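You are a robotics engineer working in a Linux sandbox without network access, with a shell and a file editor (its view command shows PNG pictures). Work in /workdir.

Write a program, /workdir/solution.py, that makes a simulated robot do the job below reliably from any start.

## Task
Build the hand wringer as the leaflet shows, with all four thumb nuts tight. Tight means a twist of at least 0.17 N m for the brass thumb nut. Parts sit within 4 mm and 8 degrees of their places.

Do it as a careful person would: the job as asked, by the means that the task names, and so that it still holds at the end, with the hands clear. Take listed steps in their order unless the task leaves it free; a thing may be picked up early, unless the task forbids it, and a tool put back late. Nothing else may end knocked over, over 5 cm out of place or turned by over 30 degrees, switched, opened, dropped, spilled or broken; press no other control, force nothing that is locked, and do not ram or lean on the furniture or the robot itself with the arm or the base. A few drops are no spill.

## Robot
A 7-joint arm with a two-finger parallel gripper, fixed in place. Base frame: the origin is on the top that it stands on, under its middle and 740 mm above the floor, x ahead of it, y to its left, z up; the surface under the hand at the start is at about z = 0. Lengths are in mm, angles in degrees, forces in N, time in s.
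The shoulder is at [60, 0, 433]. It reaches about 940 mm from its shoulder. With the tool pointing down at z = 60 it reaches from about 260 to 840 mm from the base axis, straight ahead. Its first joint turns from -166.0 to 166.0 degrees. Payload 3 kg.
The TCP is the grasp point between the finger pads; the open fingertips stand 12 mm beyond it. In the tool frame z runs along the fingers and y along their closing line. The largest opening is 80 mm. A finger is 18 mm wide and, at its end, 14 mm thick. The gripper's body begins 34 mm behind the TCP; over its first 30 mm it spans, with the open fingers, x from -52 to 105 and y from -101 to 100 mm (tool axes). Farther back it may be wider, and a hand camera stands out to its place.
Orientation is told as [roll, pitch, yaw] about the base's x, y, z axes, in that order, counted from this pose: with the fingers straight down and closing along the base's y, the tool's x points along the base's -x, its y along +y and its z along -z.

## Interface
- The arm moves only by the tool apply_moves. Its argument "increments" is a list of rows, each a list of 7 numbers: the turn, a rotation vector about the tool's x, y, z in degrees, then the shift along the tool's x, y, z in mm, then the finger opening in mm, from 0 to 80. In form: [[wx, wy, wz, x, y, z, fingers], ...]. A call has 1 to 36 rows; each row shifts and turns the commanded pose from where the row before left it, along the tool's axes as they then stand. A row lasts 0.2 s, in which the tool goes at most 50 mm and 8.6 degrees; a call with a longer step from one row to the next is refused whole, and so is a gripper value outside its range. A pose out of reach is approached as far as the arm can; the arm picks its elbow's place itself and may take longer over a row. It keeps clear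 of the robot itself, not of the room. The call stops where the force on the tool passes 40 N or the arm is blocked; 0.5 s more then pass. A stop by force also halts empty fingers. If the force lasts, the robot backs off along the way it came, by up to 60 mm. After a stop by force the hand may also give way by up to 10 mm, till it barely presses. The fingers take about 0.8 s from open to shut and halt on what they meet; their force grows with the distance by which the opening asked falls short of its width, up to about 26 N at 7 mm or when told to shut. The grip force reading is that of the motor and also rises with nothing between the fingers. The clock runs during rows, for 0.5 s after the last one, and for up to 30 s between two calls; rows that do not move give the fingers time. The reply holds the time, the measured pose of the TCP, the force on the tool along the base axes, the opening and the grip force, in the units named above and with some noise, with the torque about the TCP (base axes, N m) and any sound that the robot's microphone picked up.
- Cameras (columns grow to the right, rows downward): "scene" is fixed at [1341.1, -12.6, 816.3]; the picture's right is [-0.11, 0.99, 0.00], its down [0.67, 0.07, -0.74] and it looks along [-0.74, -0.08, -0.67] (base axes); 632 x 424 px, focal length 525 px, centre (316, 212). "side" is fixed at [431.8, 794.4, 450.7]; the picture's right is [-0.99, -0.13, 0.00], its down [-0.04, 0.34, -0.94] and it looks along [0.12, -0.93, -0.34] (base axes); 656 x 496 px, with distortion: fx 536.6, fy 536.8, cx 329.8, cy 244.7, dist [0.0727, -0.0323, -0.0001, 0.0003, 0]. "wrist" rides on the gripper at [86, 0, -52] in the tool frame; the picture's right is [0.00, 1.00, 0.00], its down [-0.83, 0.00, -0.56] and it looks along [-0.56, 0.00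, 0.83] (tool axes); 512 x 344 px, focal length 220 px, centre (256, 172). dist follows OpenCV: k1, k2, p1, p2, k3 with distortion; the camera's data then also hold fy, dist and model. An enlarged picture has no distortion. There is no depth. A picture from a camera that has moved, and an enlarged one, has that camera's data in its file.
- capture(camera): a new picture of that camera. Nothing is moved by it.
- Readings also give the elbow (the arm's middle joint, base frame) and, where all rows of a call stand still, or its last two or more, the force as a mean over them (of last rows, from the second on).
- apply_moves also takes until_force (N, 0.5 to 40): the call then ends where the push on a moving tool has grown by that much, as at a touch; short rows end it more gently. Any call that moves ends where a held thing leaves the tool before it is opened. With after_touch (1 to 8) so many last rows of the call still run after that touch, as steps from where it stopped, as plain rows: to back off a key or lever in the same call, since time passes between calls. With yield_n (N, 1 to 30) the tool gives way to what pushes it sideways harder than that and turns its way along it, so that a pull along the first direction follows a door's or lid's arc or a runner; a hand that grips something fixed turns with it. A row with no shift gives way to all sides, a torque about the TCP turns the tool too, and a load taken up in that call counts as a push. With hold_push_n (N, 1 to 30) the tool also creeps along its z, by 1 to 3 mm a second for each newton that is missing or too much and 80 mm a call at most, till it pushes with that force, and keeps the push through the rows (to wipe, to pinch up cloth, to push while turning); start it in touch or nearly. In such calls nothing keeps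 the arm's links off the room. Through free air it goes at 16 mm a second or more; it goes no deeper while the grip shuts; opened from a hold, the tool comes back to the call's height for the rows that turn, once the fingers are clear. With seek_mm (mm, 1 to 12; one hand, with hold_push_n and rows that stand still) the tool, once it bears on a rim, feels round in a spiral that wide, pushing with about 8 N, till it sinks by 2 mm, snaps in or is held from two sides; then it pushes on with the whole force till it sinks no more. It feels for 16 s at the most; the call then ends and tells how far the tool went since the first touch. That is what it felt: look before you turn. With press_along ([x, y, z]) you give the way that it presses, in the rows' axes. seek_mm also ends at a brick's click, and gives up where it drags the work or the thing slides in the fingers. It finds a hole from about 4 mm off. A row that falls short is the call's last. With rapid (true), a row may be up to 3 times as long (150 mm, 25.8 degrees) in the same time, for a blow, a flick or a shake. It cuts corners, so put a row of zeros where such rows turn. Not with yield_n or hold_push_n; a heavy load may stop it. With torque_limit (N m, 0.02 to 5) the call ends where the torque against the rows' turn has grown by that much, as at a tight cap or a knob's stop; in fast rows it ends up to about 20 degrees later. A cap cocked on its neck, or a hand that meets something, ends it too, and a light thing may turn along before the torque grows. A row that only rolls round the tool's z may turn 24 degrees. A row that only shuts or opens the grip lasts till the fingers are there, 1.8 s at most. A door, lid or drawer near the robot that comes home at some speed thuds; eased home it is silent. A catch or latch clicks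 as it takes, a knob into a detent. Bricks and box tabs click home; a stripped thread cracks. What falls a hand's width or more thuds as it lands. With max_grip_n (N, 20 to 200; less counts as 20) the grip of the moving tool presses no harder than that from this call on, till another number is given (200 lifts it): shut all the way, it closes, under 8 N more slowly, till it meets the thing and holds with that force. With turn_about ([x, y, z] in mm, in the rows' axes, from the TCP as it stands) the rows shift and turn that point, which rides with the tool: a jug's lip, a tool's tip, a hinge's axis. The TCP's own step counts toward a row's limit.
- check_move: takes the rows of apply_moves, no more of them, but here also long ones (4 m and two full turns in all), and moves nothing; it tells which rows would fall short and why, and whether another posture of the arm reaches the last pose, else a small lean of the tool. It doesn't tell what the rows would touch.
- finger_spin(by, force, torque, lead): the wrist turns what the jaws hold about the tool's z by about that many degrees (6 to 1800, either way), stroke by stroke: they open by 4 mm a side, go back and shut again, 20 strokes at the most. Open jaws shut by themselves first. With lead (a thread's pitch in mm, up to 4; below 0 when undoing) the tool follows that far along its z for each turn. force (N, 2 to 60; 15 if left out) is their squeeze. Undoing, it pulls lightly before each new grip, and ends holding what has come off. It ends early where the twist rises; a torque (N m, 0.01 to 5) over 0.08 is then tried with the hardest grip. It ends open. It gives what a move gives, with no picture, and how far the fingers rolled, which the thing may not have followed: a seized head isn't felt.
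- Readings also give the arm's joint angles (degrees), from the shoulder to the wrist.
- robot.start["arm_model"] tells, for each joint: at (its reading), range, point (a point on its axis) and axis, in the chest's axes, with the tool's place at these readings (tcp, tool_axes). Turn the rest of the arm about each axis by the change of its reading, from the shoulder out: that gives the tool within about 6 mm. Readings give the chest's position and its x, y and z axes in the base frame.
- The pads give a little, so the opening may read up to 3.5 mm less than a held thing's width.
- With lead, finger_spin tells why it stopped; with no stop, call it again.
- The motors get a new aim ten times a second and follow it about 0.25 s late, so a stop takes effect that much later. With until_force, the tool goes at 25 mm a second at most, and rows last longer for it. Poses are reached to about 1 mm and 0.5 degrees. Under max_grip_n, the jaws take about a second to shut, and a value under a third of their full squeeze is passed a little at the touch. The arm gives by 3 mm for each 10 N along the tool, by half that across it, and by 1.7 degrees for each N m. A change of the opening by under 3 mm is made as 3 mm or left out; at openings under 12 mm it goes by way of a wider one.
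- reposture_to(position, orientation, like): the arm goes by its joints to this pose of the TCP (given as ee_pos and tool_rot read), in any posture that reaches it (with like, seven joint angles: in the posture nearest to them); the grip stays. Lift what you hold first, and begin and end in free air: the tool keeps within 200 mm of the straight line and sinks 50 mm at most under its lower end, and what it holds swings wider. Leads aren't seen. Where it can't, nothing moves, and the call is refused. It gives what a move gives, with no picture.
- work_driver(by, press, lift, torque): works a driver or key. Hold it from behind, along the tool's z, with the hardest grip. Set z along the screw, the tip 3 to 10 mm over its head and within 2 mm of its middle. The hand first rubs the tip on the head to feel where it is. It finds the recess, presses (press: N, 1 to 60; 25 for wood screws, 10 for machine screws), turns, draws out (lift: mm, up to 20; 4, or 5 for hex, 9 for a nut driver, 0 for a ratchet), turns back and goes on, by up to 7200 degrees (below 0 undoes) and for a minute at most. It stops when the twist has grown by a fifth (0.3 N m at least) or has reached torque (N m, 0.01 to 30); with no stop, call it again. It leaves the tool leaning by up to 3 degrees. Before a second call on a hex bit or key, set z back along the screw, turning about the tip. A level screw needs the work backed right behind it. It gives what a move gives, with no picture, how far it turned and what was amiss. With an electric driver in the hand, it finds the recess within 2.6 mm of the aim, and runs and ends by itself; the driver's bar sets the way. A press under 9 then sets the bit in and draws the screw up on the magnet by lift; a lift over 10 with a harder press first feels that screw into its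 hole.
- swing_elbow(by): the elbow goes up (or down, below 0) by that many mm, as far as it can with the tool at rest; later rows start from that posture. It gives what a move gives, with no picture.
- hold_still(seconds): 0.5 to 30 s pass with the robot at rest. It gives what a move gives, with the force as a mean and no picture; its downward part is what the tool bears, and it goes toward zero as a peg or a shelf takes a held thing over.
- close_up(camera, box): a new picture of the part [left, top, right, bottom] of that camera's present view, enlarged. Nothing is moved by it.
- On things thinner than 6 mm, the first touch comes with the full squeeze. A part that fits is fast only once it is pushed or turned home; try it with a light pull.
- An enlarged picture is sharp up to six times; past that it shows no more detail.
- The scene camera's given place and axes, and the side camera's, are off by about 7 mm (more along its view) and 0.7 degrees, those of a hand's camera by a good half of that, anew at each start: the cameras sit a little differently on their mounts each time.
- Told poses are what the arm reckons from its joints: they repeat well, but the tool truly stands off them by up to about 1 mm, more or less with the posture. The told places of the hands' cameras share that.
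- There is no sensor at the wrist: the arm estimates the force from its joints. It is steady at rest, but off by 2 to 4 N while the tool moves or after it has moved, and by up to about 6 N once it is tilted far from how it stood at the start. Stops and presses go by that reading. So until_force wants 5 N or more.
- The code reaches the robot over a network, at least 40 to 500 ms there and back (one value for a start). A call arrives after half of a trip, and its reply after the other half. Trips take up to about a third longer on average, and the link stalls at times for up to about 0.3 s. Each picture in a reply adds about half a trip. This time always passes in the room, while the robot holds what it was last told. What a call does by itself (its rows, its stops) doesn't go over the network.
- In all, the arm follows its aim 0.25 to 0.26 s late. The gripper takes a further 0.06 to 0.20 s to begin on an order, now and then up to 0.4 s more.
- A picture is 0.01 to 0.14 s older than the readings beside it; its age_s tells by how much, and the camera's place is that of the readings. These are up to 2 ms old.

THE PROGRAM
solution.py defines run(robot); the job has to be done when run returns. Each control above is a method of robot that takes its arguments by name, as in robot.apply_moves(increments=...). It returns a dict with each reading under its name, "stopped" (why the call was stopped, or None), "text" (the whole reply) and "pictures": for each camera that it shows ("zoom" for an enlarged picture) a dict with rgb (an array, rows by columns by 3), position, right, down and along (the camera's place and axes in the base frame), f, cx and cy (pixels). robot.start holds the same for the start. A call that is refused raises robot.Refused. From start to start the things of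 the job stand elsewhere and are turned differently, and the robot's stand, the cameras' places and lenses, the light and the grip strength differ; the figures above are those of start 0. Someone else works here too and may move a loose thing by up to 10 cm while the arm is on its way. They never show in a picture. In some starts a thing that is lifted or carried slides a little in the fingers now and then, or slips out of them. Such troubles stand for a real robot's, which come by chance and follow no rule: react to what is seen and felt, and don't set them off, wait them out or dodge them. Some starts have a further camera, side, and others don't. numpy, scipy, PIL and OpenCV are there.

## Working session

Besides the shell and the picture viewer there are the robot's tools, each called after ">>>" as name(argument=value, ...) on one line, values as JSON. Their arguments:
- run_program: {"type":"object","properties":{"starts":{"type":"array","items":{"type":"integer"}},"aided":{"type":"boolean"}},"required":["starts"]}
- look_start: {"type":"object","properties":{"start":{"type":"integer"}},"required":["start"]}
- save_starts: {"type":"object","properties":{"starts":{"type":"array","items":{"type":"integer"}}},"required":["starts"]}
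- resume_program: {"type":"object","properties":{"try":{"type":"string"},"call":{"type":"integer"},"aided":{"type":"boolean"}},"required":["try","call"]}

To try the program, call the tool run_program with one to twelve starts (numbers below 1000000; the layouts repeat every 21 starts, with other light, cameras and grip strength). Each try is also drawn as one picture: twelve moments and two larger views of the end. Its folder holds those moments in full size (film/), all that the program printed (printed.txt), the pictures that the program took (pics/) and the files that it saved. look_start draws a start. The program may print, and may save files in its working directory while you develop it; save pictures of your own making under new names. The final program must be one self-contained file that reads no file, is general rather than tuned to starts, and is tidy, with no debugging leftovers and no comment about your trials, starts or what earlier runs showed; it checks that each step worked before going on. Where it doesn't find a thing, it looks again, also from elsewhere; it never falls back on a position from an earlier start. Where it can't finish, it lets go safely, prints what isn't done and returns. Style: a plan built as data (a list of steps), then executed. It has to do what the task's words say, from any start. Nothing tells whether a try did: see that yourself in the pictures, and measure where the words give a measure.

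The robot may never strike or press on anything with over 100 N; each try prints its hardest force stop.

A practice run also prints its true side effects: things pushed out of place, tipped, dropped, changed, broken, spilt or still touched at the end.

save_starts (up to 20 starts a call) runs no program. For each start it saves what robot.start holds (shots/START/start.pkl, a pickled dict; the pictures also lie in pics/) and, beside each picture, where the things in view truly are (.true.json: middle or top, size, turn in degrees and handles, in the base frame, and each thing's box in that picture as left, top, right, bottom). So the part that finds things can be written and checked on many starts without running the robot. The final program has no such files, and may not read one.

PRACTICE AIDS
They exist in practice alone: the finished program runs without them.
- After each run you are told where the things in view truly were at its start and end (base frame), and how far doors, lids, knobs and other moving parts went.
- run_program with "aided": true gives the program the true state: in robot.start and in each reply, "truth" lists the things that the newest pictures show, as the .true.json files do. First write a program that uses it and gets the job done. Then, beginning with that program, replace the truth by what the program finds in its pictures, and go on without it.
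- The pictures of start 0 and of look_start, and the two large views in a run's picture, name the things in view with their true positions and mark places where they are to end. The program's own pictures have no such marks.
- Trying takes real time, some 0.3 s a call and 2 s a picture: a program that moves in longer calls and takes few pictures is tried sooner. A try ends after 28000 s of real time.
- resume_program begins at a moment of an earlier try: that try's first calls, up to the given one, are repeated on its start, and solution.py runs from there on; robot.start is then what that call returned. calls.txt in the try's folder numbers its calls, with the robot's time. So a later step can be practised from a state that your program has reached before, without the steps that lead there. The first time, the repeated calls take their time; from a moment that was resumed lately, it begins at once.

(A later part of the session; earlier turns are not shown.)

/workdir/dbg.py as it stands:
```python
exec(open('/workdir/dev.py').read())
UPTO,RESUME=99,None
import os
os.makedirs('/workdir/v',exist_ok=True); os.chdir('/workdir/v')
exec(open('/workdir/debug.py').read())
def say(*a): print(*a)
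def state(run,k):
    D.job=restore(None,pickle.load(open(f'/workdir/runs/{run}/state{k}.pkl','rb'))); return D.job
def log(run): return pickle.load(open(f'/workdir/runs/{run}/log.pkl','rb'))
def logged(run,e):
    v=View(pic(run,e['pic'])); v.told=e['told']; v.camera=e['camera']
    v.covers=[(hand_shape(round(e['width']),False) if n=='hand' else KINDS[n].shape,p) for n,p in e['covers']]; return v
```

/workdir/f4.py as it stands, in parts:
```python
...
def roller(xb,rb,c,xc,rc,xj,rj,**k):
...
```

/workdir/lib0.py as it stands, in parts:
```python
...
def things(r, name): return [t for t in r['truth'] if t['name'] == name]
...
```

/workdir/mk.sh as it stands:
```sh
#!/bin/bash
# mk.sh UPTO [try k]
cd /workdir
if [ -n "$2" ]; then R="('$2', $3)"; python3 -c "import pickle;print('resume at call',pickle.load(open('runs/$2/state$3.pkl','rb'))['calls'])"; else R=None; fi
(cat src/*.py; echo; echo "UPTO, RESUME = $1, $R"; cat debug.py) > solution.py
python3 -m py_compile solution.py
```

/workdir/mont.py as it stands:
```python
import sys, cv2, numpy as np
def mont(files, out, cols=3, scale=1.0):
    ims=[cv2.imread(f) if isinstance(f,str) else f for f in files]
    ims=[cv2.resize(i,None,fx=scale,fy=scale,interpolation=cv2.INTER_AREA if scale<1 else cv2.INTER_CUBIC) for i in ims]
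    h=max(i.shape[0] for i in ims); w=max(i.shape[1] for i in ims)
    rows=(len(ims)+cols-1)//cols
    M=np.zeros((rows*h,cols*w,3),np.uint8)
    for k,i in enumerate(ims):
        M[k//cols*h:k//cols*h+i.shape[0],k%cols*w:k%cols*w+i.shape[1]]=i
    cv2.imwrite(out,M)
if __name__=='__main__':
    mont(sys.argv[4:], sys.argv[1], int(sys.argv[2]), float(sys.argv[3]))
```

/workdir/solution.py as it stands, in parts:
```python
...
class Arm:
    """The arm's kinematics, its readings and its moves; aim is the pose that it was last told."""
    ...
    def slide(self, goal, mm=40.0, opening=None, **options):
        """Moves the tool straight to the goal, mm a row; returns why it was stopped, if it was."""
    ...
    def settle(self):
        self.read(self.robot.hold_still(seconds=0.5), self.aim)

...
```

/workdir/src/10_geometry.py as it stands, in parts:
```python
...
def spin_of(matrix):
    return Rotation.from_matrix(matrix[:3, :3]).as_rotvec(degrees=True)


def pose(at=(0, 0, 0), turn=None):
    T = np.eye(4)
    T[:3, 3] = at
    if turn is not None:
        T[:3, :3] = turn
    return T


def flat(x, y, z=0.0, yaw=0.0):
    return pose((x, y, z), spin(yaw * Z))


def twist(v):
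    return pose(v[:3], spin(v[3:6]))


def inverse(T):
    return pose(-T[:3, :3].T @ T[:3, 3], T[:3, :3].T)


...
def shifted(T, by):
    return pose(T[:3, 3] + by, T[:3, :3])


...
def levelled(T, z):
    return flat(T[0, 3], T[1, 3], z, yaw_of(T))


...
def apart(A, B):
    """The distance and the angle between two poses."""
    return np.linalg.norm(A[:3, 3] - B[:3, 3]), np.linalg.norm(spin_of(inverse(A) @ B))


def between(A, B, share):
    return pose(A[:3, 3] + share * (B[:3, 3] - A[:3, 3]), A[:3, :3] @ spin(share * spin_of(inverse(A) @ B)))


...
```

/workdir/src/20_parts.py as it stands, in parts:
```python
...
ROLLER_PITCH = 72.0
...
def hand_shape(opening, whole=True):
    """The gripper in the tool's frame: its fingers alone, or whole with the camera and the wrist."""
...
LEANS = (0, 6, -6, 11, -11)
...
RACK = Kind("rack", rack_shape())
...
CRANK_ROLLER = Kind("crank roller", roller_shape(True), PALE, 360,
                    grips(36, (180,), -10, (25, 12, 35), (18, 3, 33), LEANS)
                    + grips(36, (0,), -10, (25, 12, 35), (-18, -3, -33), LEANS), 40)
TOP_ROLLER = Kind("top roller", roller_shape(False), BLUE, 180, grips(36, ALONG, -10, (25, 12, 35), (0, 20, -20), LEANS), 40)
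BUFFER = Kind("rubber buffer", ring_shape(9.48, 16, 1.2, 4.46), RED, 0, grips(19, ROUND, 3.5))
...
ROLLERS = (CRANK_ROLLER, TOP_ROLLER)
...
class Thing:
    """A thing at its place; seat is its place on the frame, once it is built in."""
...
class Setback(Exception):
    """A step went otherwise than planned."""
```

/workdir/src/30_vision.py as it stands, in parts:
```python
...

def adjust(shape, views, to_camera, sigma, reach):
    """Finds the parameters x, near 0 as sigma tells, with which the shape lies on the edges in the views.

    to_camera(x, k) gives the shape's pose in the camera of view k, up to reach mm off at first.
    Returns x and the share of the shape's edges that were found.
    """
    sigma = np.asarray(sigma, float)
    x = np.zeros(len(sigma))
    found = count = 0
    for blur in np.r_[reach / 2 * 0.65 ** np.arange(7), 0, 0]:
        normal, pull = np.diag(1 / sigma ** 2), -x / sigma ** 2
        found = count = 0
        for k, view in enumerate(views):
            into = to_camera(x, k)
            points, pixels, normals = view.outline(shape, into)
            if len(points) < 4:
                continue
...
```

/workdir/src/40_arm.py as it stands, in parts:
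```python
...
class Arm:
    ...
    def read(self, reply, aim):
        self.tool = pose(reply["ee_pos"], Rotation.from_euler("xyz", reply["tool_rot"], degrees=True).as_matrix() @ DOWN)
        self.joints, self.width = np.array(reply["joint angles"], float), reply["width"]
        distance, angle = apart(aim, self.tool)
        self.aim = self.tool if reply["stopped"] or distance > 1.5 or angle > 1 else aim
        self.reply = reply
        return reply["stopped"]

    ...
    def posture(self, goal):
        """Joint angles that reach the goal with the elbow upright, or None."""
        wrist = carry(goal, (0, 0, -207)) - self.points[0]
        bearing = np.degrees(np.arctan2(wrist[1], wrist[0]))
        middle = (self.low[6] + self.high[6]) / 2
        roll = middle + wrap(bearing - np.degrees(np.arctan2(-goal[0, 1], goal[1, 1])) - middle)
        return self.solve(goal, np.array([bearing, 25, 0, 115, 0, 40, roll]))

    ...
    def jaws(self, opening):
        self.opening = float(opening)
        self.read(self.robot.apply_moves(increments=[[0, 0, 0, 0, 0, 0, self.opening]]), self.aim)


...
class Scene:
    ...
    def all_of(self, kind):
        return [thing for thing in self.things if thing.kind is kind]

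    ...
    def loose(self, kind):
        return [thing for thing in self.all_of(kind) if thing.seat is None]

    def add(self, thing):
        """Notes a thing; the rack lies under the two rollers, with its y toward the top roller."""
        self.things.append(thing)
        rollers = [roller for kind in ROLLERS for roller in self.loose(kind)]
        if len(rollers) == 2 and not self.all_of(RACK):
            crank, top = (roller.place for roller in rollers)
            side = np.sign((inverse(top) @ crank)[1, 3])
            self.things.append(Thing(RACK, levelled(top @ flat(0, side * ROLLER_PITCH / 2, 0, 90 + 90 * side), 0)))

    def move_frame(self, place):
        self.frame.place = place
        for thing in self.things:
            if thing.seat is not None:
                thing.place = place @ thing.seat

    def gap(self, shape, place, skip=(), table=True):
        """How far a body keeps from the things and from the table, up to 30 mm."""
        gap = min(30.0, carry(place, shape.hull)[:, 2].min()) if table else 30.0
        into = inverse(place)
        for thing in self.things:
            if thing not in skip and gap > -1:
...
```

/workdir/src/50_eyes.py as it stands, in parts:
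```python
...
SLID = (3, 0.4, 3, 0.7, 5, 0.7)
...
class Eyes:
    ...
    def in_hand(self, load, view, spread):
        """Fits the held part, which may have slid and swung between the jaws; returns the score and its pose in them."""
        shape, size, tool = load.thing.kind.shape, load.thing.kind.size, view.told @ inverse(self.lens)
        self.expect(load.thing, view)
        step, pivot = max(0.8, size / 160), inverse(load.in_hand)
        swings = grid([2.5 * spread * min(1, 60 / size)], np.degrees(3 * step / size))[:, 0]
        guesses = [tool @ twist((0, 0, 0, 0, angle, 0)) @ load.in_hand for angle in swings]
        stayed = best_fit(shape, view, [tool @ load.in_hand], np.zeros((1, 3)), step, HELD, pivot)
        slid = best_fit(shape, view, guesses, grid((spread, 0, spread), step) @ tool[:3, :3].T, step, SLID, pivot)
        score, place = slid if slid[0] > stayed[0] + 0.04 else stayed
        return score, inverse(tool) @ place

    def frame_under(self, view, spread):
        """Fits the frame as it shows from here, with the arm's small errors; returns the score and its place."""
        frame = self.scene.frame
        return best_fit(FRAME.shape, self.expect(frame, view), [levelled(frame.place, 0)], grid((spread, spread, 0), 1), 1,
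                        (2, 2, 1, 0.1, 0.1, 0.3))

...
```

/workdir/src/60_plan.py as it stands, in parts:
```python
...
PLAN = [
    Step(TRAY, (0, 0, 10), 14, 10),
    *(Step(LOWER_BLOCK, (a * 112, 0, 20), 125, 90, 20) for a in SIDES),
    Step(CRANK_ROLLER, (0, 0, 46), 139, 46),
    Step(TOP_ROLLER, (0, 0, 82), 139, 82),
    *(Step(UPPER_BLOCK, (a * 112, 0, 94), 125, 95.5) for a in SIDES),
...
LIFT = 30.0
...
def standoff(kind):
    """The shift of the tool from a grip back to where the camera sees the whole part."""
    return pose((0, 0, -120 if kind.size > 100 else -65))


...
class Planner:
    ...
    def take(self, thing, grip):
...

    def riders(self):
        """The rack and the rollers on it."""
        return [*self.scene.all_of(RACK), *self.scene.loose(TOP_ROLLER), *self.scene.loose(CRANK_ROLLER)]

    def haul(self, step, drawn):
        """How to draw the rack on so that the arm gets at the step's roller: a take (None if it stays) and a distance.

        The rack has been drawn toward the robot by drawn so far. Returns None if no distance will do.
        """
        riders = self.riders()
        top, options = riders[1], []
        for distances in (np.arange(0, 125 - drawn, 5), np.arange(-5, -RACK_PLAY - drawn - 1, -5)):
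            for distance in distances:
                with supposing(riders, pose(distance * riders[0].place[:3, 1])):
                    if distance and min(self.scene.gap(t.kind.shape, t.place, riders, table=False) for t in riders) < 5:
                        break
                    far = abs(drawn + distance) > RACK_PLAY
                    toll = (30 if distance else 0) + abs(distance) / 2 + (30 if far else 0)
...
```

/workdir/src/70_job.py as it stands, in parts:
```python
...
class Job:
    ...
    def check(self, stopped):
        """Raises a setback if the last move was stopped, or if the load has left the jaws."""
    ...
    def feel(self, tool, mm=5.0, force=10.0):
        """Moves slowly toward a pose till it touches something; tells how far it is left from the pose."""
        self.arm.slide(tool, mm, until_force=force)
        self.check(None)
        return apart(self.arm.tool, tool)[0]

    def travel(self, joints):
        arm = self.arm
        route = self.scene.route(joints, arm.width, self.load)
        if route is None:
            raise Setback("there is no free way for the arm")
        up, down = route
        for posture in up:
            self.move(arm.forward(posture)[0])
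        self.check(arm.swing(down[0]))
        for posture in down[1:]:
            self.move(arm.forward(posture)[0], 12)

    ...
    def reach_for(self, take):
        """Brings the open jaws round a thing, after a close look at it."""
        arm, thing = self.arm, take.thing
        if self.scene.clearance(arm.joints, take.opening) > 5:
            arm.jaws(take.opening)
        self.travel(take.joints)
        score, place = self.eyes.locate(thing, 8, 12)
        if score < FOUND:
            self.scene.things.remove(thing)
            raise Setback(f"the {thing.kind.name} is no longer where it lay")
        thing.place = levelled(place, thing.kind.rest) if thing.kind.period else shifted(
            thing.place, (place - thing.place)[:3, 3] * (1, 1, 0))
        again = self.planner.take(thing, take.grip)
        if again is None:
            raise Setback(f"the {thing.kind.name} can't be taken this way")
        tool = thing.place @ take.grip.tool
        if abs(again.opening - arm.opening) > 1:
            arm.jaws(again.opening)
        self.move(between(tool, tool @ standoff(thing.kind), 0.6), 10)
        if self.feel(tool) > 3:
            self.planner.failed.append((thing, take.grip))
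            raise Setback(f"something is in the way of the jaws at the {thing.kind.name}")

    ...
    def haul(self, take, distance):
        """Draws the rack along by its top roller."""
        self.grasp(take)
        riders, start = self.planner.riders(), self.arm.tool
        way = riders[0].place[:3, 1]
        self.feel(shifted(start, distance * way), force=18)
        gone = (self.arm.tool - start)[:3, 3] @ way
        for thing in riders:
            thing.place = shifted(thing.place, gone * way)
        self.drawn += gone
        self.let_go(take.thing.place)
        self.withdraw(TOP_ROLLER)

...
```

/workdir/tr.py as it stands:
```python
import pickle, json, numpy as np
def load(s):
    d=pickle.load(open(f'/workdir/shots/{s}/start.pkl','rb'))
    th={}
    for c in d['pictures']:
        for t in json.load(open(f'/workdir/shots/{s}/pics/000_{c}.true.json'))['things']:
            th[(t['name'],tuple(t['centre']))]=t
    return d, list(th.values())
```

```bash
cd /workdir && export OMP_NUM_THREADS=1 OPENBLAS_NUM_THREADS=1 && cat > e7.py <<'EOF'
exec(open('/workdir/dbg.py').read())
job=state('016_start0',3); L=log('016_start0'); P=job.planner
step=PLAN[3]
h=P.haul(step,0); take=h[0]; print(h[1],take.cost,take.opening,take.grip.pitch,take.grip.tool[:3,3],take.joints)
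th=take.thing; print(th.place[:3,3], L[-1]['place'][:3,3])
for pl in (th.place, levelled(L[-1]['place'],40)):
    th.place=pl; tool=pl@take.grip.tool
    for play in (12,8,5):
        hand=hand_shape(36+play); print(play, job.scene.gap(hand,tool,[th],table=False))
    above=tool@standoff(th.kind)
    for t in [tool, shifted(tool, LIFT * Z), between(tool, above, 0.5), above]: print(job.arm.posture(t))
EOF
python3 e7.py; cat t2.py
```

```text
80 37.57807056493884 48 0 [-25.   0.   2.] [-31.48  64.52   0.    56.25  -0.    59.23 -97.99]
[ 736.13 -384.84   40.  ] [ 737.   -384.74   39.92]
12 11.080058
8 12.73258
5 13.9524555
[-31.48  85.14   0.    36.11  -0.    58.75 -97.99]
[-31.48  77.68   0.    45.47  -0.    56.85 -97.99]
[-31.48  72.48   0.    50.6   -0.    56.91 -97.99]
[-31.48  64.52   0.    56.25  -0.    59.23 -97.99]
12 10.366815
8 12.107091
5 13.294042
None
[-31.44  78.05   0.    44.76  -0.    57.18 -98.03]
[-31.44  72.78   0.    50.04  -0.    57.18 -98.03]
[-31.44  64.76   0.    55.8   -0.    59.44 -98.03]
from dev import *
from tr import load
leaf=pickle.load(open('leaf.pkl','rb'))
KN={'wringer frame':FRAME,'drip tray':TRAY,'crank roller':CRANK_ROLLER,'top roller':TOP_ROLLER,'lower block':LOWER_BLOCK,'upper block':UPPER_BLOCK,'rubber buffer':BUFFER,'cheek yoke':YOKE,'feed board':BOARD,'brass thumb nut':NUT}
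def world(s):
    d,th=load(s)
    class R: start=d
    arm=Arm(R); sc=Scene(arm,[Thing(STAND,np.eye(4))]); sc.things.append(Thing(LEAFLET,leaf[s if s!=12 else 33]))
    for t in th:
        k=KN.get(t['name'])
        if not k: continue
        T=flat(*t['centre'][:2],k.rest,t.get('yaw',0) if k.period else 0)
        if k is CRANK_ROLLER: T=T@flat(-28.5,0)
        if not any(o.kind is k and apart(o.place,T)[0]<5 for o in sc.things): sc.things.append(Thing(k,T))
    a,b=sc.all_of(TOP_ROLLER)[0].place,sc.all_of(CRANK_ROLLER)[0].place
    d=a[:2,3]-b[:2,3]
    sc.things.append(Thing(RACK,flat(*(a[:2,3]+b[:2,3])/2,0,yaw_of(a)+(180 if a[:2,1]@d<0 else 0))))
    return arm,sc,Planner(arm,sc)
def goto(arm,sc,q,op,load=None):
    r=sc.route(q,op,load); arm.joints=q; arm.tool=arm.forward(q)[0]; return '/%s'%('%d%d'%(len(r[0]),len(r[1])-1) if r else 'NOROUTE')
def lifted(arm,tk):
    arm.tool=shifted(tk.thing.place@tk.grip.tool,LIFT*Z); arm.joints=arm.solve(arm.tool,tk.joints)
def simulate(arm,sc,pl,out):
    drawn=0
    bench=ConvexHull(np.vstack([[(0,0)]]+[carry(t.place,t.kind.shape.corners)[:,:2] for t in sc.things if t.kind is not STAND])).equations
    def aside(t):
        tk=pl.any_take(t); pc=tk and pl.spot(tk,bench)
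        if pc is None: out.append('<NOSPOT %s>'%t.kind.name); return False
        o='<%s %s>%s'%(t.kind.name,carry(inverse(sc.frame.place),t.place[:3,3])[:2].round(),carry(inverse(sc.frame.place),pc[:3,3])[:2].round()); o+=goto(arm,sc,tk.joints,tk.opening); lifted(arm,tk)
        t.place=pc; t2=pl.take(t,tk.grip); out.append(o+goto(arm,sc,t2.joints,tk.grip.width,Load(t,inverse(tk.grip.tool)))); return True
    for st in PLAN:
        th=sc.loose(st.kind)
        if not th: out.append('-'); continue
        tk=None
        for _ in range(5):
            if st.kind is CRANK_ROLLER and (t:=pl.hemmed_in()):
                if aside(t): continue
            if st.kind in ROLLERS:
                h=pl.haul(st,drawn)
                if h and h[1]:
                    out.append('[haul %d c%d]'%(h[1],h[0].grip.cost)+goto(arm,sc,h[0].joints,h[0].opening)); drawn+=h[1]; R=pl.riders(); d=h[1]*R[0].place[:3,1]
                    for t in R: t.place=shifted(t.place,d)
                    continue
            tk=pl.ways(st)
            if tk: break
            t=pl.in_the_way(st,drawn)
            if not t or not aside(t): break
        if tk is None: out.append(st.kind.name.upper()+'!'+str(th[0].place[:2,3].round())); thing=th[0]
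        else:
            thing=tk.thing; o=st.kind.name[:2]+'%d'%tk.cost+goto(arm,sc,tk.joints,tk.opening); lifted(arm,tk)
            ih=inverse(tk.grip.upright if st.kind is TOP_ROLLER else tk.grip.tool); put=min(pl.puts(st,tk.grip,[thing]),key=lambda p:p.cost,default=None)
            out.append(o+(goto(arm,sc,put.joints,tk.grip.width,Load(thing,ih)) if put else '/NOPUT'))
        thing.seat=flat(*st.seat); thing.place=sc.frame.place@thing.seat
if __name__=='__main__':
  for s in eval(sys.argv[1]):
    t0=time.time(); out=[]; simulate(*world(s),out)
    print(s,' '.join(out),'%.0fs'%(time.time()-t0),flush=True)
```

```bash
cd /workdir && python3 - <<'EOF'
p='src/70_job.py'; s=open(p).read()
old=s[s.index("        thing.place = levelled(place, thing.kind.rest) if thing.kind.period else shifted("):s.index("        self.move(between(tool, tool @ standoff")]
new='''        if not thing.kind.period:
            place = pose(place[:3, 3], thing.place[:3, :3])
        distance, angle = apart(thing.place, place)
        self.scene.move(thing, levelled(place, thing.kind.rest))
        if distance > 2.5 or angle > 3:
            take = self.planner.take(thing, take.grip)
            if take is None:
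                raise Setback(f"the {thing.kind.name} has to be taken another way")
        tool = thing.place @ take.grip.tool
        if abs(take.opening - arm.opening) > 1:
            arm.jaws(take.opening)
'''
s=s.replace(old,new)
open(p,'w').write(s)
p='src/40_arm.py'; s=open(p).read()
old=s[s.index("    def add(self, thing):"):s.index("    def move_frame")]
new='''    def add(self, thing):
        """Notes a thing; the rack lies under the two rollers, with its y toward the top roller."""
        self.things.append(thing)
        rollers = [roller for kind in ROLLERS for roller in self.loose(kind)]
        if len(rollers) == 2 and not self.all_of(RACK):
            crank, top = (roller.place for roller in rollers)
            side = np.sign((inverse(top) @ crank)[1, 3])
            self.things.append(Thing(RACK, levelled(top @ flat(0, side * ROLLER_PITCH / 2, 0, 90 + 90 * side), 0)))

    def riders(self):
        """The rack and the rollers on it."""
        return [*self.all_of(RACK), *self.loose(TOP_ROLLER), *self.loose(CRANK_ROLLER)]

    def move(self, thing, place):
        """Notes a new place of a thing, and of what lies on it or under it."""
        motion, riders = place @ inverse(thing.place), self.riders()
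        for other in riders if thing in riders else [thing]:
            other.place = motion @ other.place

'''
s=s.replace(old,new)
open(p,'w').write(s)
p='src/60_plan.py'; s=open(p).read()
old=s[s.index("    def riders(self):"):s.index("    def haul(self")]
s=s.replace(old,'').replace('self.riders()','self.scene.riders()')
open(p,'w').write(s)
p='src/70_job.py'; s=open(p).read()
s=s.replace('self.planner.riders()','self.scene.riders()')
open(p,'w').write(s)
EOF
sed -i 's/pl.riders()/sc.riders()/' t2.py; ./mk.sh 7 016_start0 3
```

```text
resume at call 156
```

>>> resume_program(try="016_start0", call=156, aided=true)

```text
start 0: the program ran to its end; ended at 362 s after 69 calls; force stops 0; side effects: wr top is still touched; picture: runs/017_start0/film.png
truly, at the start (base frame, mm): wringer frame middle [528.0, -207.0, 75.0], turned 136.0 degrees; drip tray middle [248.0, 60.0, 7.0], turned -115.0 degrees; crank roller middle [790.0, -441.0, 40.0], turned -113.0 degrees; top roller middle [735.0, -387.0, 40.0], turned -113.0 degrees; lower block middle [543.0, 64.0, 7.0], turned 124.0 degrees; upper block middle [551.0, -76.0, 11.0], turned 141.0 degrees; rubber buffer middle [460.0, 1.0, 8.0], turned 165.0 degrees; cheek yoke middle [404.0, -39.0, 5.0], turned -140.0 degrees; feed board middle [765.0, -137.0, 5.0], turned 134.0 degrees; lower block middle [498.0, 98.0, 7.0], turned 161.0 degrees; upper block middle [423.0, 21.0, 11.0], turned 136.0 degrees; rubber buffer middle [457.0, 137.0, 8.0], turned 136.0 degrees; cheek yoke middle [362.0, -58.0, 5.0], turned -129.0 degrees; feed board middle [702.0, -166.0, 5.0], turned 137.0 degrees; brass thumb nut middle [345.0, -117.0, 7.0], turned 149.0 degrees; brass thumb nut middle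 [283.0, -34.0, 7.0], turned 125.0 degrees
truly, at the end (base frame, mm): wringer frame middle [528.0, -207.0, 75.0], turned 136.0 degrees; drip tray middle [528.0, -207.0, 17.0], turned 136.0 degrees; crank roller middle [507.0, -187.0, 46.0], turned 136.0 degrees; top roller middle [527.0, -206.0, 104.0], turned -44.0 degrees; lower block middle [608.0, -286.0, 27.0], turned 136.0 degrees; upper block middle [551.0, -76.0, 11.0], turned 141.0 degrees; rubber buffer middle [460.0, 1.0, 8.0], turned 165.0 degrees; cheek yoke middle [404.0, -39.0, 5.0], turned -140.0 degrees; feed board middle [765.0, -137.0, 5.0], turned 134.0 degrees; lower block middle [447.0, -129.0, 27.0], turned 136.0 degrees; upper block middle [423.0, 21.0, 11.0], turned 136.0 degrees; rubber buffer middle [457.0, 137.0, 8.0], turned 136.0 degrees; cheek yoke middle [362.0, -58.0, 5.0], turned -129.0 degrees; feed board middle [702.0, -166.0, 5.0], turned 137.0 degrees; brass thumb nut middle [345.0, -117.0, 7.0], turned 149.0 degrees; brass thumb nut middle [283.0, -34.0, 7.0], turned 125.0 degrees
 1807, in do
    return _do(self, step)
  File "solution.py", line 1733, in do
    self.build_in(step)
    ~~~~~~~~~~~~~^^^^^^
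  File "solution.py", line 1708, in build_in
    raise Setback(f"the {step.kind.name} doesn't go into its seat")
<run_path>.Setback: the top roller doesn't go into its seat

calls 225 real 147
```

```bash
cd /workdir && cut -c1-200 runs/017_start0/trace.txt | head -80
```

```text
[156] STEP 3 crank roller at (0, 0)
[157]    apply_moves 1  t236 [ 483.  -156.3  141.2] [  0.2  35.1 -47.9] F [1.3 0.2 1.2] w 48.2   
[158]    apply_moves 5  t238 [ 482.9 -156.4  215.3] [  0.1  35.1 -47.9] F [1.3 1.2 0.6] w 48.2   
[159]    reposture_to 0  t241 [ 726.1 -407.9  162.3] [ 0.  -0.1 66.7] F [1.  0.8 1.4] w 48.2   
[161] fit 0 top roller pic 0 score 0.83 at [ 736.98 -384.57   40.07] yaw 66.6 d [ 0.58 -0.67  0.07] [ 0.   -0.02  0.1 ] 0.1s
[162]    apply_moves 5  t244 [ 726.7 -407.7  114.4] [ 0.  -0.1 66.6] F [ 1.4 -0.3  0.4] w 48.2   
[163]    apply_moves 15 10.0 t248 [ 727.1 -407.3   42.3] [ 0.  -0.1 66.6] F [ 1.3 -1.4  2.3] w 48.2   
[164]    apply_moves 1  t250 [ 727.  -407.5   42.5] [ 0.1 -0.1 66.6] F [ 1.4 -1.4  2.3] w 35.8   
[165]    apply_moves 17 18 t254 [ 653.6 -375.9   42.3] [ 0.   0.  66.6] F [ 3.2 -1.5  0.8] w 35.8   
[166]    apply_moves 1  t255 [ 653.5 -375.9   42.3] [ 0.   0.  66.7] F [ 1.3 -1.9  0.8] w 40.7   
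[167]    apply_moves 4 15 t256 [ 653.4 -375.5   62.2] [ 0.   0.  66.7] F [ 1.9 -0.7 -0.1] w 40.7   
[168]    apply_moves 7  t258 [ 653.4 -375.6  162.3] [ 0.1  0.  66.7] F [ 2.1  0.1 -0.7] w 40.7   
[169]    apply_moves 1  t260 [ 653.6 -375.6  162.2] [ 0.1  0.  66.7] F [ 1.9  0.1 -0.7] w 47.7   
[170]    reposture_to 0  t262 [ 743.  -351.4  153.2] [-0.1 25.1 66.5] F [0.7 0.9 1.5] w 47.7   
[172] fit 1 crank roller pic 1 score 0.80 at [ 731.15 -383.15   39.69] yaw -113.3 d [ 0.98  1.89 -0.31] [ 0.   -0.01  0.06] 0.2s
[173]    apply_moves 5  t266 [ 736.2 -371.8  109.7] [-0.1 25.1 66.4] F [ 1.  -0.1  1.9] w 47.7   
[174]    apply_moves 15 10.0 t269 [ 723.6 -399.7   44.7] [-0.1 25.1 66.4] F [ 1.7 -1.1  1. ] w 47.7   
[175]    apply_moves 1  t270 [ 723.6 -399.6   44.7] [-0.1 25.1 66.4] F [ 1.5 -1.   1.1] w 35.8   
[176]    apply_moves 7 25 t272 [ 723.9 -399.2   74.3] [-0.1 25.  66.4] F [ 1.7 -0.3 -4.1] w 35.8   
[177]    apply_moves 10  t275 [ 723.5 -399.   214.3] [-0.1 25.  66.5] F [ 1.1 -1.  -4.8] w 35.8   
[178]    reposture_to 0  t278 [ 517.2 -192.7  290.1] [  0.2  24.9 -44.3] F [ 1.3 -0.3 -4.7] w 35.8   
[179]    apply_moves 8  t281 [ 517.7 -193.2  204.9] [  0.2  24.9 -44.2] F [ 1.3  1.2 -3.4] w 35.8   
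[181] fit 2 crank roller pic 2 score 0.69 at [ 530.4  -205.32  200.75] yaw 135.8 d [-0.09 -0.12  0.02] [-0.04  0.4   0.15] 0.0s
[181] fit 3 crank roller pic 2 score 0.72 at [ 530.3  -205.17  200.21] yaw 135.8 d [ 0.08 -0.15 -0.52] [-0.02  0.25  0.15] 0.1s
[181] fit 4 frame pic 2 score 0.61 at [ 530.08 -207.06    0.46] yaw 135.7 d [-0.88  1.48  0.46] [-0.01 -0.   -0.01] 0.3s
[182]    apply_moves 1  t284 [ 517.5 -194.3  203. ] [  0.1  25.5 -44.3] F [ 1.8  1.  -3.9] w 35.8   
[183]    apply_moves 11 10.0 t286 [ 516.8 -193.6  151.1] [  0.1  25.5 -44.3] F [ 1.4 -0.8 -3.4] w 35.8   
[185] fit 5 crank roller pic 3 score 0.63 at [ 529.54 -205.75  146.8 ] yaw 135.7 d [ 0.02 -0.02  0.  ] [ 0.   -0.1  -0.03] 0.0s
[185] fit 6 crank roller pic 3 score 0.65 at [ 529.58 -205.79  147.08] yaw 135.7 d [-0.03 -0.02  0.29] [-0.01  0.06 -0.03] 0.1s
[185] fit 7 frame pic 3 score 0.71 at [ 529.75 -207.     -0.33] yaw 135.7 d [ 0.28  0.18 -0.33] [-0.04  0.   -0.02] 0.3s
[186]    apply_moves 1  t289 [ 516.5 -194.1  146.1] [  0.1  25.5 -44.3] F [ 1.1 -1.  -3.5] w 35.8   
[187]    apply_moves 9 12 t292 [ 516.4 -194.4  137.4] [  0.1  25.5 -44.3] F [ 0.9 -0.7 -3.7] w 35.8   
[188]    apply_moves 22 12 t297 [ 516.8 -194.6   51.3] [  0.2  24.9 -44.1] F [ 0.5 -2.4  0.5] w 35.8   
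[189]    apply_moves 1  t299 [ 516.8 -194.6   51.2] [  0.1  24.9 -44.2] F [ 1.6 -1.3  1.1] w 40.7   
[190]    apply_moves 5 15 t300 [ 516.1 -194.6   70.6] [  0.1  24.9 -44.2] F [ 1.2 -0.4 -0.6] w 40.7   
[191]    apply_moves 9  t303 [ 516.2 -193.6  200.5] [  0.1  24.8 -44.2] F [ 2.2  0.1 -0.5] w 40.7   
[192]    reposture_to 0  t304 [ 499.5 -165.7  317.6] [ -0.2  20.1 -52.8] F [ 0.9 -0.3 -1. ] w 40.7   
[194] fit 8 crank roller pic 4 score 0.73 at [ 529.38 -206.51   45.48] yaw 135.7 d [ 0.61 -0.12 -0.18] [-0.    0.95  0.02] 0.3s
[194] STEP 4 top roller at (0, 0)
[195]    apply_moves 1  t307 [ 500.3 -165.5  318.2] [ -0.2  20.  -52.8] F [ 0.9 -0.6 -0.7] w 47.7   
[196]    reposture_to 0  t311 [ 654.3 -378.2  161.6] [ 0.  -0.3 66.5] F [ 1.8  0.3 -0.1] w 47.7   
[198] fit 9 top roller pic 5 score 0.78 at [ 663.79 -353.22   40.09] yaw 66.7 d [0.78 1.6  0.09] [-0.    0.06  0.02] 0.1s
[199]    apply_moves 5  t314 [ 654.1 -376.3  113.8] [ 0.  -0.3 66.5] F [ 1.5 -0.8  0.7] w 47.7   
[200]    apply_moves 15 10.0 t318 [ 654.3 -376.2   42.6] [ 0.  -0.3 66.5] F [1.  0.2 1.7] w 47.7   
[201]    apply_moves 1  t319 [ 654.1 -376.1   42.2] [ 0.  -0.3 66.5] F [1.3 0.  1.8] w 35.8   
[202]    apply_moves 10 18 t321 [ 695.4 -393.9   42.3] [ 0.  -0.3 66.5] F [ 0.1 -0.8 -0.1] w 35.8   
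[203]    apply_moves 1  t323 [ 695.3 -393.9   42.2] [ 0.  -0.3 66.5] F [ 0.2 -0.5 -0.2] w 40.7   
[204]    apply_moves 5 15 t325 [ 695.6 -393.9   62. ] [-0.1 -0.3 66.5] F [ 1.3  0.6 -0.8] w 40.7   
[205]    apply_moves 7  t327 [ 694.8 -394.6  162.1] [ 0.  -0.3 66.5] F [ 1.4 -0.1 -0.4] w 40.7   
[206]    apply_moves 1  t328 [ 695.  -394.5  162.1] [ 0.  -0.3 66.5] F [ 1.4  0.1 -0.3] w 47.7   
[207]    reposture_to 0  t332 [ 684.8 -417.2  153.1] [   0.3   25.1 -113.2] F [ 0.5  0.1 -0.4] w 47.7   
[209] fit 10 top roller pic 6 score 0.85 at [ 705.07 -372.29   39.6 ] yaw 66.7 d [-1.18 -0.48 -0.4 ] [ 0.   -0.01  0.04] 0.1s
[210]    apply_moves 5  t336 [ 693.3 -399.9  110.3] [   0.3   25.1 -113. ] F [ 0.8 -0.7 -0.1] w 47.7   
[211]    apply_moves 15 10.0 t339 [ 705.  -371.9   44.9] [   0.2   25.1 -113.1] F [ 0.5 -1.   0.6] w 47.7   
[212]    apply_moves 1  t341 [ 705.1 -372.    45.1] [   0.3   25.1 -113.1] F [ 0.8 -1.4  0.7] w 35.8   
[213]    apply_moves 7 25 t343 [ 705.1 -371.1   75. ] [   0.2   25.1 -113.1] F [ 1.7 -0.8 -4.8] w 35.8   
[214]    apply_moves 10  t346 [ 705.9 -370.9  214.1] [   0.2   25.1 -113.1] F [ 1.4 -1.1 -3.4] w 35.8   
[215]    reposture_to 0  t348 [ 529.3 -207.3  215.6] [  0.3  24.9 -44.1] F [ 2.5 -1.  -3.3] w 35.8   
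[216]    apply_moves 3  t350 [ 529.3 -206.7  186.8] [  0.2  25.  -44.2] F [ 0.8 -0.7 -2.4] w 35.8   
[218] fit 11 top roller pic 7 score 0.64 at [ 529.53 -206.37  182.05] yaw 135.7 d [-0.   -0.   -0.03] [ 0.01  0.13 -0.03] 0.0s
[218] fit 12 top roller pic 7 score 0.71 at [ 530.99 -207.82  182.52] yaw 135.6 d [-2.06  0.02  0.44] [ 0.    0.65 -0.1 ] 0.1s
[218] fit 13 frame pic 7 score 0.70 at [ 530.26 -207.37    0.82] yaw 135.6 d [-0.62 -0.08  0.82] [-0.   -0.04 -0.14] 0.2s
[219]    apply_moves 1  t352 [ 528.4 -206.4  185.2] [  0.2  25.7 -44.2] F [ 1.1 -1.5 -3.3] w 35.8   
[220]    apply_moves 7 10.0 t354 [ 528.3 -205.4  150.7] [  0.2  25.7 -44.2] F [ 0.9 -0.3 -2.3] w 35.8   
[222] fit 14 top roller pic 8 score 0.76 at [ 529.73 -206.21  146.4 ] yaw 135.6 d [-0.02  0.   -0.09] [ 0.   -0.18 -0.01] 0.0s
[222] fit 15 top roller pic 8 score 0.75 at [ 529.74 -206.18  145.94] yaw 135.6 d [ 0.   -0.02 -0.55] [-0.   -0.55  0.01] 0.1s
[222] fit 16 frame pic 8 score 0.67 at [ 529.62 -206.93   -0.33] yaw 135.7 d [ 0.76  0.13 -0.33] [-0.04 -0.01  0.09] 0.3s
[223]    apply_moves 1  t357 [ 527.8 -205.1  146.2] [  0.2  25.7 -44.2] F [ 0.8 -0.9 -2.3] w 35.8   
[224]    apply_moves 10 12 t360 [ 527.7 -205.3  137.2] [  0.2  25.7 -44.2] F [ 1.8 -0.2 -3.3] w 35.8   
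[225]    apply_moves 13 12 t362 [ 527.9 -205.1  109. ] [  0.2  25.8 -44.3] F [ 1.4 -1.8 -3.1] w 35.8 stopped in row 9: the force on the tool changed by as much as was asked; the commanded pose now lie
[225] SETBACK the top roller doesn't go into its seat
[225] Traceback (most recent call last):
  File "solution.py", line 1818, in run
    job.do(step)
    ~~~~~~^^^^^^
  File "solution.py", line 1807, in do
    return _do(self, step)
  File "solution.py", line 1733, in do
    self.build_in(step)
    ~~~~~~~~~~~~~^^^^^^
```

View /workdir/runs/017_start0/film.png

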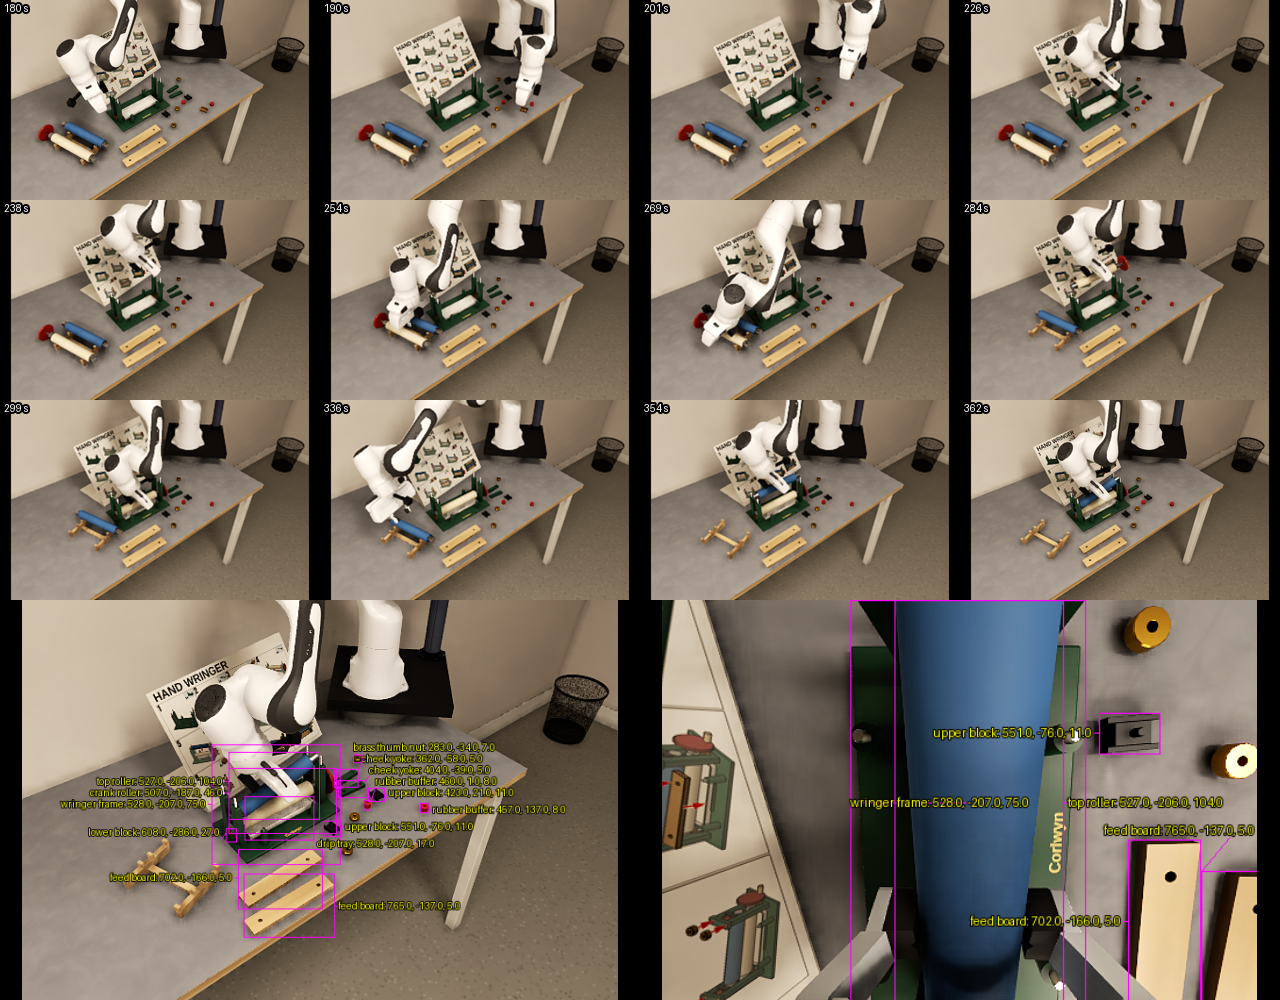

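```bash
cd /workdir && grep -n "stopped in row" runs/017_start0/trace.txt | cut -c100-700; tail -4 runs/017_start0/calls.txt | cut -c1-600; ls runs/017_start0/film | tail -4; python3 mont.py v/m.png 3 0.8 runs/017_start0/fits/00{5,7,8}.jpg runs/017_start0/fits/01{2,4,6}.jpg
```

```text
35.8 stopped in row 9: the force on the tool changed by as much as was asked; the commanded pose now lies on the row's line, as far along as the tool got  
222 355.4 s close_up
223 356.9 s apply_moves
224 359.5 s apply_moves
225 362.1 s apply_moves
08_299s.png
09_336s.png
10_354s.png
11_362s.png
```

View /workdir/v/m.png

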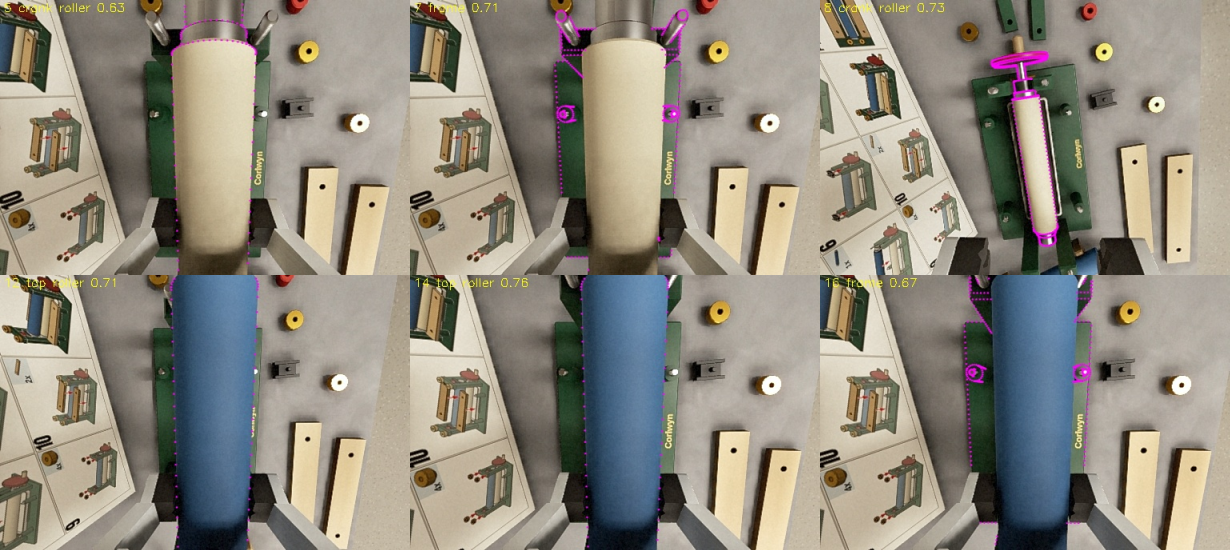

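```bash
cd /workdir && cat > tmp_run.py <<'EOF'

def run(robot):
    a=Arm.__new__(Arm); a.robot=robot; a.opening=0.0; a.read(robot.start,np.eye(4))
    T=a.tool
    for k in range(1,12):
        s=a.slide(shifted(T,-4*k*Z),4,until_force=25); a.settle()
        print(np.round(a.tool[:3,3],1),np.round(a.reply['wrist_force'],1),np.round(a.reply['wrist_torque'],2),s and s[:30])
        if s: break
EOF
cat src/*.py tmp_run.py > solution.py
```

```text
(no output)
```

>>> resume_program(try="017_start0", call=224, aided=true)

```text
start 0: the program ran to its end; ended at 384 s after 22 calls; force stops 0; side effects: wr top is still touched; picture: runs/018_start0/film.png
truly, at the start (base frame, mm): wringer frame middle [528.0, -207.0, 75.0], turned 136.0 degrees; drip tray middle [248.0, 60.0, 7.0], turned -115.0 degrees; crank roller middle [790.0, -441.0, 40.0], turned -113.0 degrees; top roller middle [735.0, -387.0, 40.0], turned -113.0 degrees; lower block middle [543.0, 64.0, 7.0], turned 124.0 degrees; upper block middle [551.0, -76.0, 11.0], turned 141.0 degrees; rubber buffer middle [460.0, 1.0, 8.0], turned 165.0 degrees; cheek yoke middle [404.0, -39.0, 5.0], turned -140.0 degrees; feed board middle [765.0, -137.0, 5.0], turned 134.0 degrees; lower block middle [498.0, 98.0, 7.0], turned 161.0 degrees; upper block middle [423.0, 21.0, 11.0], turned 136.0 degrees; rubber buffer middle [457.0, 137.0, 8.0], turned 136.0 degrees; cheek yoke middle [362.0, -58.0, 5.0], turned -129.0 degrees; feed board middle [702.0, -166.0, 5.0], turned 137.0 degrees; brass thumb nut middle [345.0, -117.0, 7.0], turned 149.0 degrees; brass thumb nut middle [283.0, -34.0, 7.0], turned 125.0 degrees
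truly, at the end (base frame, mm): wringer frame middle [528.0, -207.0, 75.0], turned 136.0 degrees; drip tray middle [528.0, -207.0, 17.0], turned 136.0 degrees; crank roller middle [507.0, -187.0, 46.0], turned 136.0 degrees; top roller middle [528.0, -207.0, 88.0], turned -44.0 degrees; lower block middle [608.0, -286.0, 27.0], turned 136.0 degrees; upper block middle [551.0, -76.0, 11.0], turned 141.0 degrees; rubber buffer middle [460.0, 1.0, 8.0], turned 165.0 degrees; cheek yoke middle [404.0, -39.0, 5.0], turned -140.0 degrees; feed board middle [765.0, -137.0, 5.0], turned 134.0 degrees; lower block middle [447.0, -129.0, 27.0], turned 136.0 degrees; upper block middle [423.0, 21.0, 11.0], turned 136.0 degrees; rubber buffer middle [457.0, 137.0, 8.0], turned 136.0 degrees; cheek yoke middle [362.0, -58.0, 5.0], turned -129.0 degrees; feed board middle [702.0, -166.0, 5.0], turned 137.0 degrees; brass thumb nut middle [345.0, -117.0, 7.0], turned 149.0 degrees; brass thumb nut middle [283.0, -34.0, 7.0], turned 125.0 degrees
[ 527.6 -205.3  133. ] [ 1.7 -0.6 -2.4] [ 0.08  0.24 -0.18] None
[ 528.2 -205.7  129.5] [ 3.3 -2.7 -2.7] [ 0.09  0.27 -0.25] None
[ 528.  -206.   125.6] [ 2.6 -2.1 -2.7] [ 0.07  0.25 -0.17] None
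[ 528.4 -205.9  121.8] [ 2.6 -2.2 -2.8] [ 0.05  0.2  -0.13] None
[ 528.1 -205.9  117.4] [ 2.4 -1.8 -3.2] [ 0.02  0.28 -0.19] None
[ 528.3 -206.1  113.5] [ 2.3 -1.5 -2.8] [-0.05  0.27 -0.19] None
[ 528.1 -206.3  109.7] [ 2.7 -2.  -1.8] [ 0.06  0.35 -0.15] None
[ 528.1 -205.9  104.5] [-1.  -2.  -3.4] [ 0.01  0.29 -0.2 ] None
[ 528.1 -205.9  101.2] [ 2.2 -1.9 -2.6] [ 0.09  0.2  -0.17] None
[ 528.1 -206.1   97.2] [ 0.8 -1.5 -3. ] [ 0.16  0.11 -0.17] None
[ 528.6 -205.9   92.7] [ 0.4 -1.2 -2.6] [ 0.16  0.04 -0.18] None
```

```bash
cd /workdir && python3 - <<'EOF'
p='src/70_job.py'; s=open(p).read()
old=s[s.index("        self.arm.slide(tool, mm, until_force=force)"):s.index("    def travel(self")]
new='''        left = apart(self.arm.tool, tool)[0]
        while True:
            before, stopped = left, self.arm.slide(tool, mm, until_force=force)
            self.check(None)
            left = apart(self.arm.tool, tool)[0]
            if not stopped or left < 1.5 or left > before - 1.5:
                return left

'''
s=s.replace(old,new)
open(p,'w').write(s)
p='src/20_parts.py'; s=open(p).read()
s=s.replace("(25, 12, 35), (0, 20, -20), LEANS), 40)","(25, 12, 35), (13, 26, -8, -22), LEANS), 40)")
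open(p,'w').write(s)
p='src/30_vision.py'; s=open(p).read()
s=s.replace("def adjust(shape, views, to_camera, sigma, reach):","def adjust(shape, views, to_camera, sigma, reach, start=0.0):")
s=s.replace("in the camera of view k, up to reach mm off at first.","in the camera of view k; at x = start it is up to reach mm off.")
s=s.replace("    x = np.zeros(len(sigma))\n    found","    x = np.zeros(len(sigma)) + start\n    found")
open(p,'w').write(s)
p='src/50_eyes.py'; s=open(p).read()
old=s[s.index("        score, place = slid if slid[0]"):s.index("    def frame_under")]
new='''        if stayed[0] + 0.04 > slid[0]:
            return stayed[0], inverse(tool) @ stayed[1]
        motion, into = inverse(tool) @ slid[1] @ pivot, inverse(view.camera) @ tool
        x, _ = adjust(shape, [view], lambda x, _: into @ twist(x) @ load.in_hand, SLID, 0, np.r_[motion[:3, 3], spin_of(motion)])
        return slid[0], twist(x) @ load.in_hand

'''
s=s.replace(old,new)
open(p,'w').write(s)
EOF
./mk.sh 11 017_start0 4
```

```text
resume at call 194
```

>>> resume_program(try="017_start0", call=194, aided=true)

```text
start 0: the program ran to its end; ended at 413 s after 65 calls; force stops 0; side effects: wr block1 is still touched; picture: runs/019_start0/film.png
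truly, at the start (base frame, mm): wringer frame middle [528.0, -207.0, 75.0], turned 136.0 degrees; drip tray middle [248.0, 60.0, 7.0], turned -115.0 degrees; crank roller middle [790.0, -441.0, 40.0], turned -113.0 degrees; top roller middle [735.0, -387.0, 40.0], turned -113.0 degrees; lower block middle [543.0, 64.0, 7.0], turned 124.0 degrees; upper block middle [551.0, -76.0, 11.0], turned 141.0 degrees; rubber buffer middle [460.0, 1.0, 8.0], turned 165.0 degrees; cheek yoke middle [404.0, -39.0, 5.0], turned -140.0 degrees; feed board middle [765.0, -137.0, 5.0], turned 134.0 degrees; lower block middle [498.0, 98.0, 7.0], turned 161.0 degrees; upper block middle [423.0, 21.0, 11.0], turned 136.0 degrees; rubber buffer middle [457.0, 137.0, 8.0], turned 136.0 degrees; cheek yoke middle [362.0, -58.0, 5.0], turned -129.0 degrees; feed board middle [702.0, -166.0, 5.0], turned 137.0 degrees; brass thumb nut middle [345.0, -117.0, 7.0], turned 149.0 degrees; brass thumb nut middle [283.0, -34.0, 7.0], turned 125.0 degrees
truly, at the end (base frame, mm): wringer frame middle [528.0, -207.0, 75.0], turned 136.0 degrees; drip tray middle [528.0, -207.0, 17.0], turned 136.0 degrees; crank roller middle [507.0, -187.0, 46.0], turned 136.0 degrees; top roller middle [528.0, -207.0, 82.0], turned 136.0 degrees; lower block middle [608.0, -286.0, 27.0], turned 136.0 degrees; upper block middle [551.0, -76.0, 11.0], turned 141.0 degrees; rubber buffer middle [460.0, 1.0, 8.0], turned 165.0 degrees; cheek yoke middle [404.0, -39.0, 5.0], turned -140.0 degrees; feed board middle [765.0, -137.0, 5.0], turned 134.0 degrees; lower block middle [447.0, -129.0, 27.0], turned 136.0 degrees; upper block middle [510.0, -238.0, 365.0], turned 156.0 degrees; rubber buffer middle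 [457.0, 137.0, 8.0], turned 136.0 degrees; cheek yoke middle [362.0, -58.0, 5.0], turned -129.0 degrees; feed board middle [702.0, -166.0, 5.0], turned 137.0 degrees; brass thumb nut middle [345.0, -117.0, 7.0], turned 149.0 degrees; brass thumb nut middle [283.0, -34.0, 7.0], turned 125.0 degrees
    self.build_in(step)
    ~~~~~~~~~~~~~^^^^^^
  File "solution.py", line 1705, in build_in
    self.sight(step, 6)
    ~~~~~~~~~~^^^^^^^^^
  File "solution.py", line 1688, in sight
    raise Setback("the frame is no longer where it stood")
<run_path>.Setback: the frame is no longer where it stood

calls 259 real 107
```

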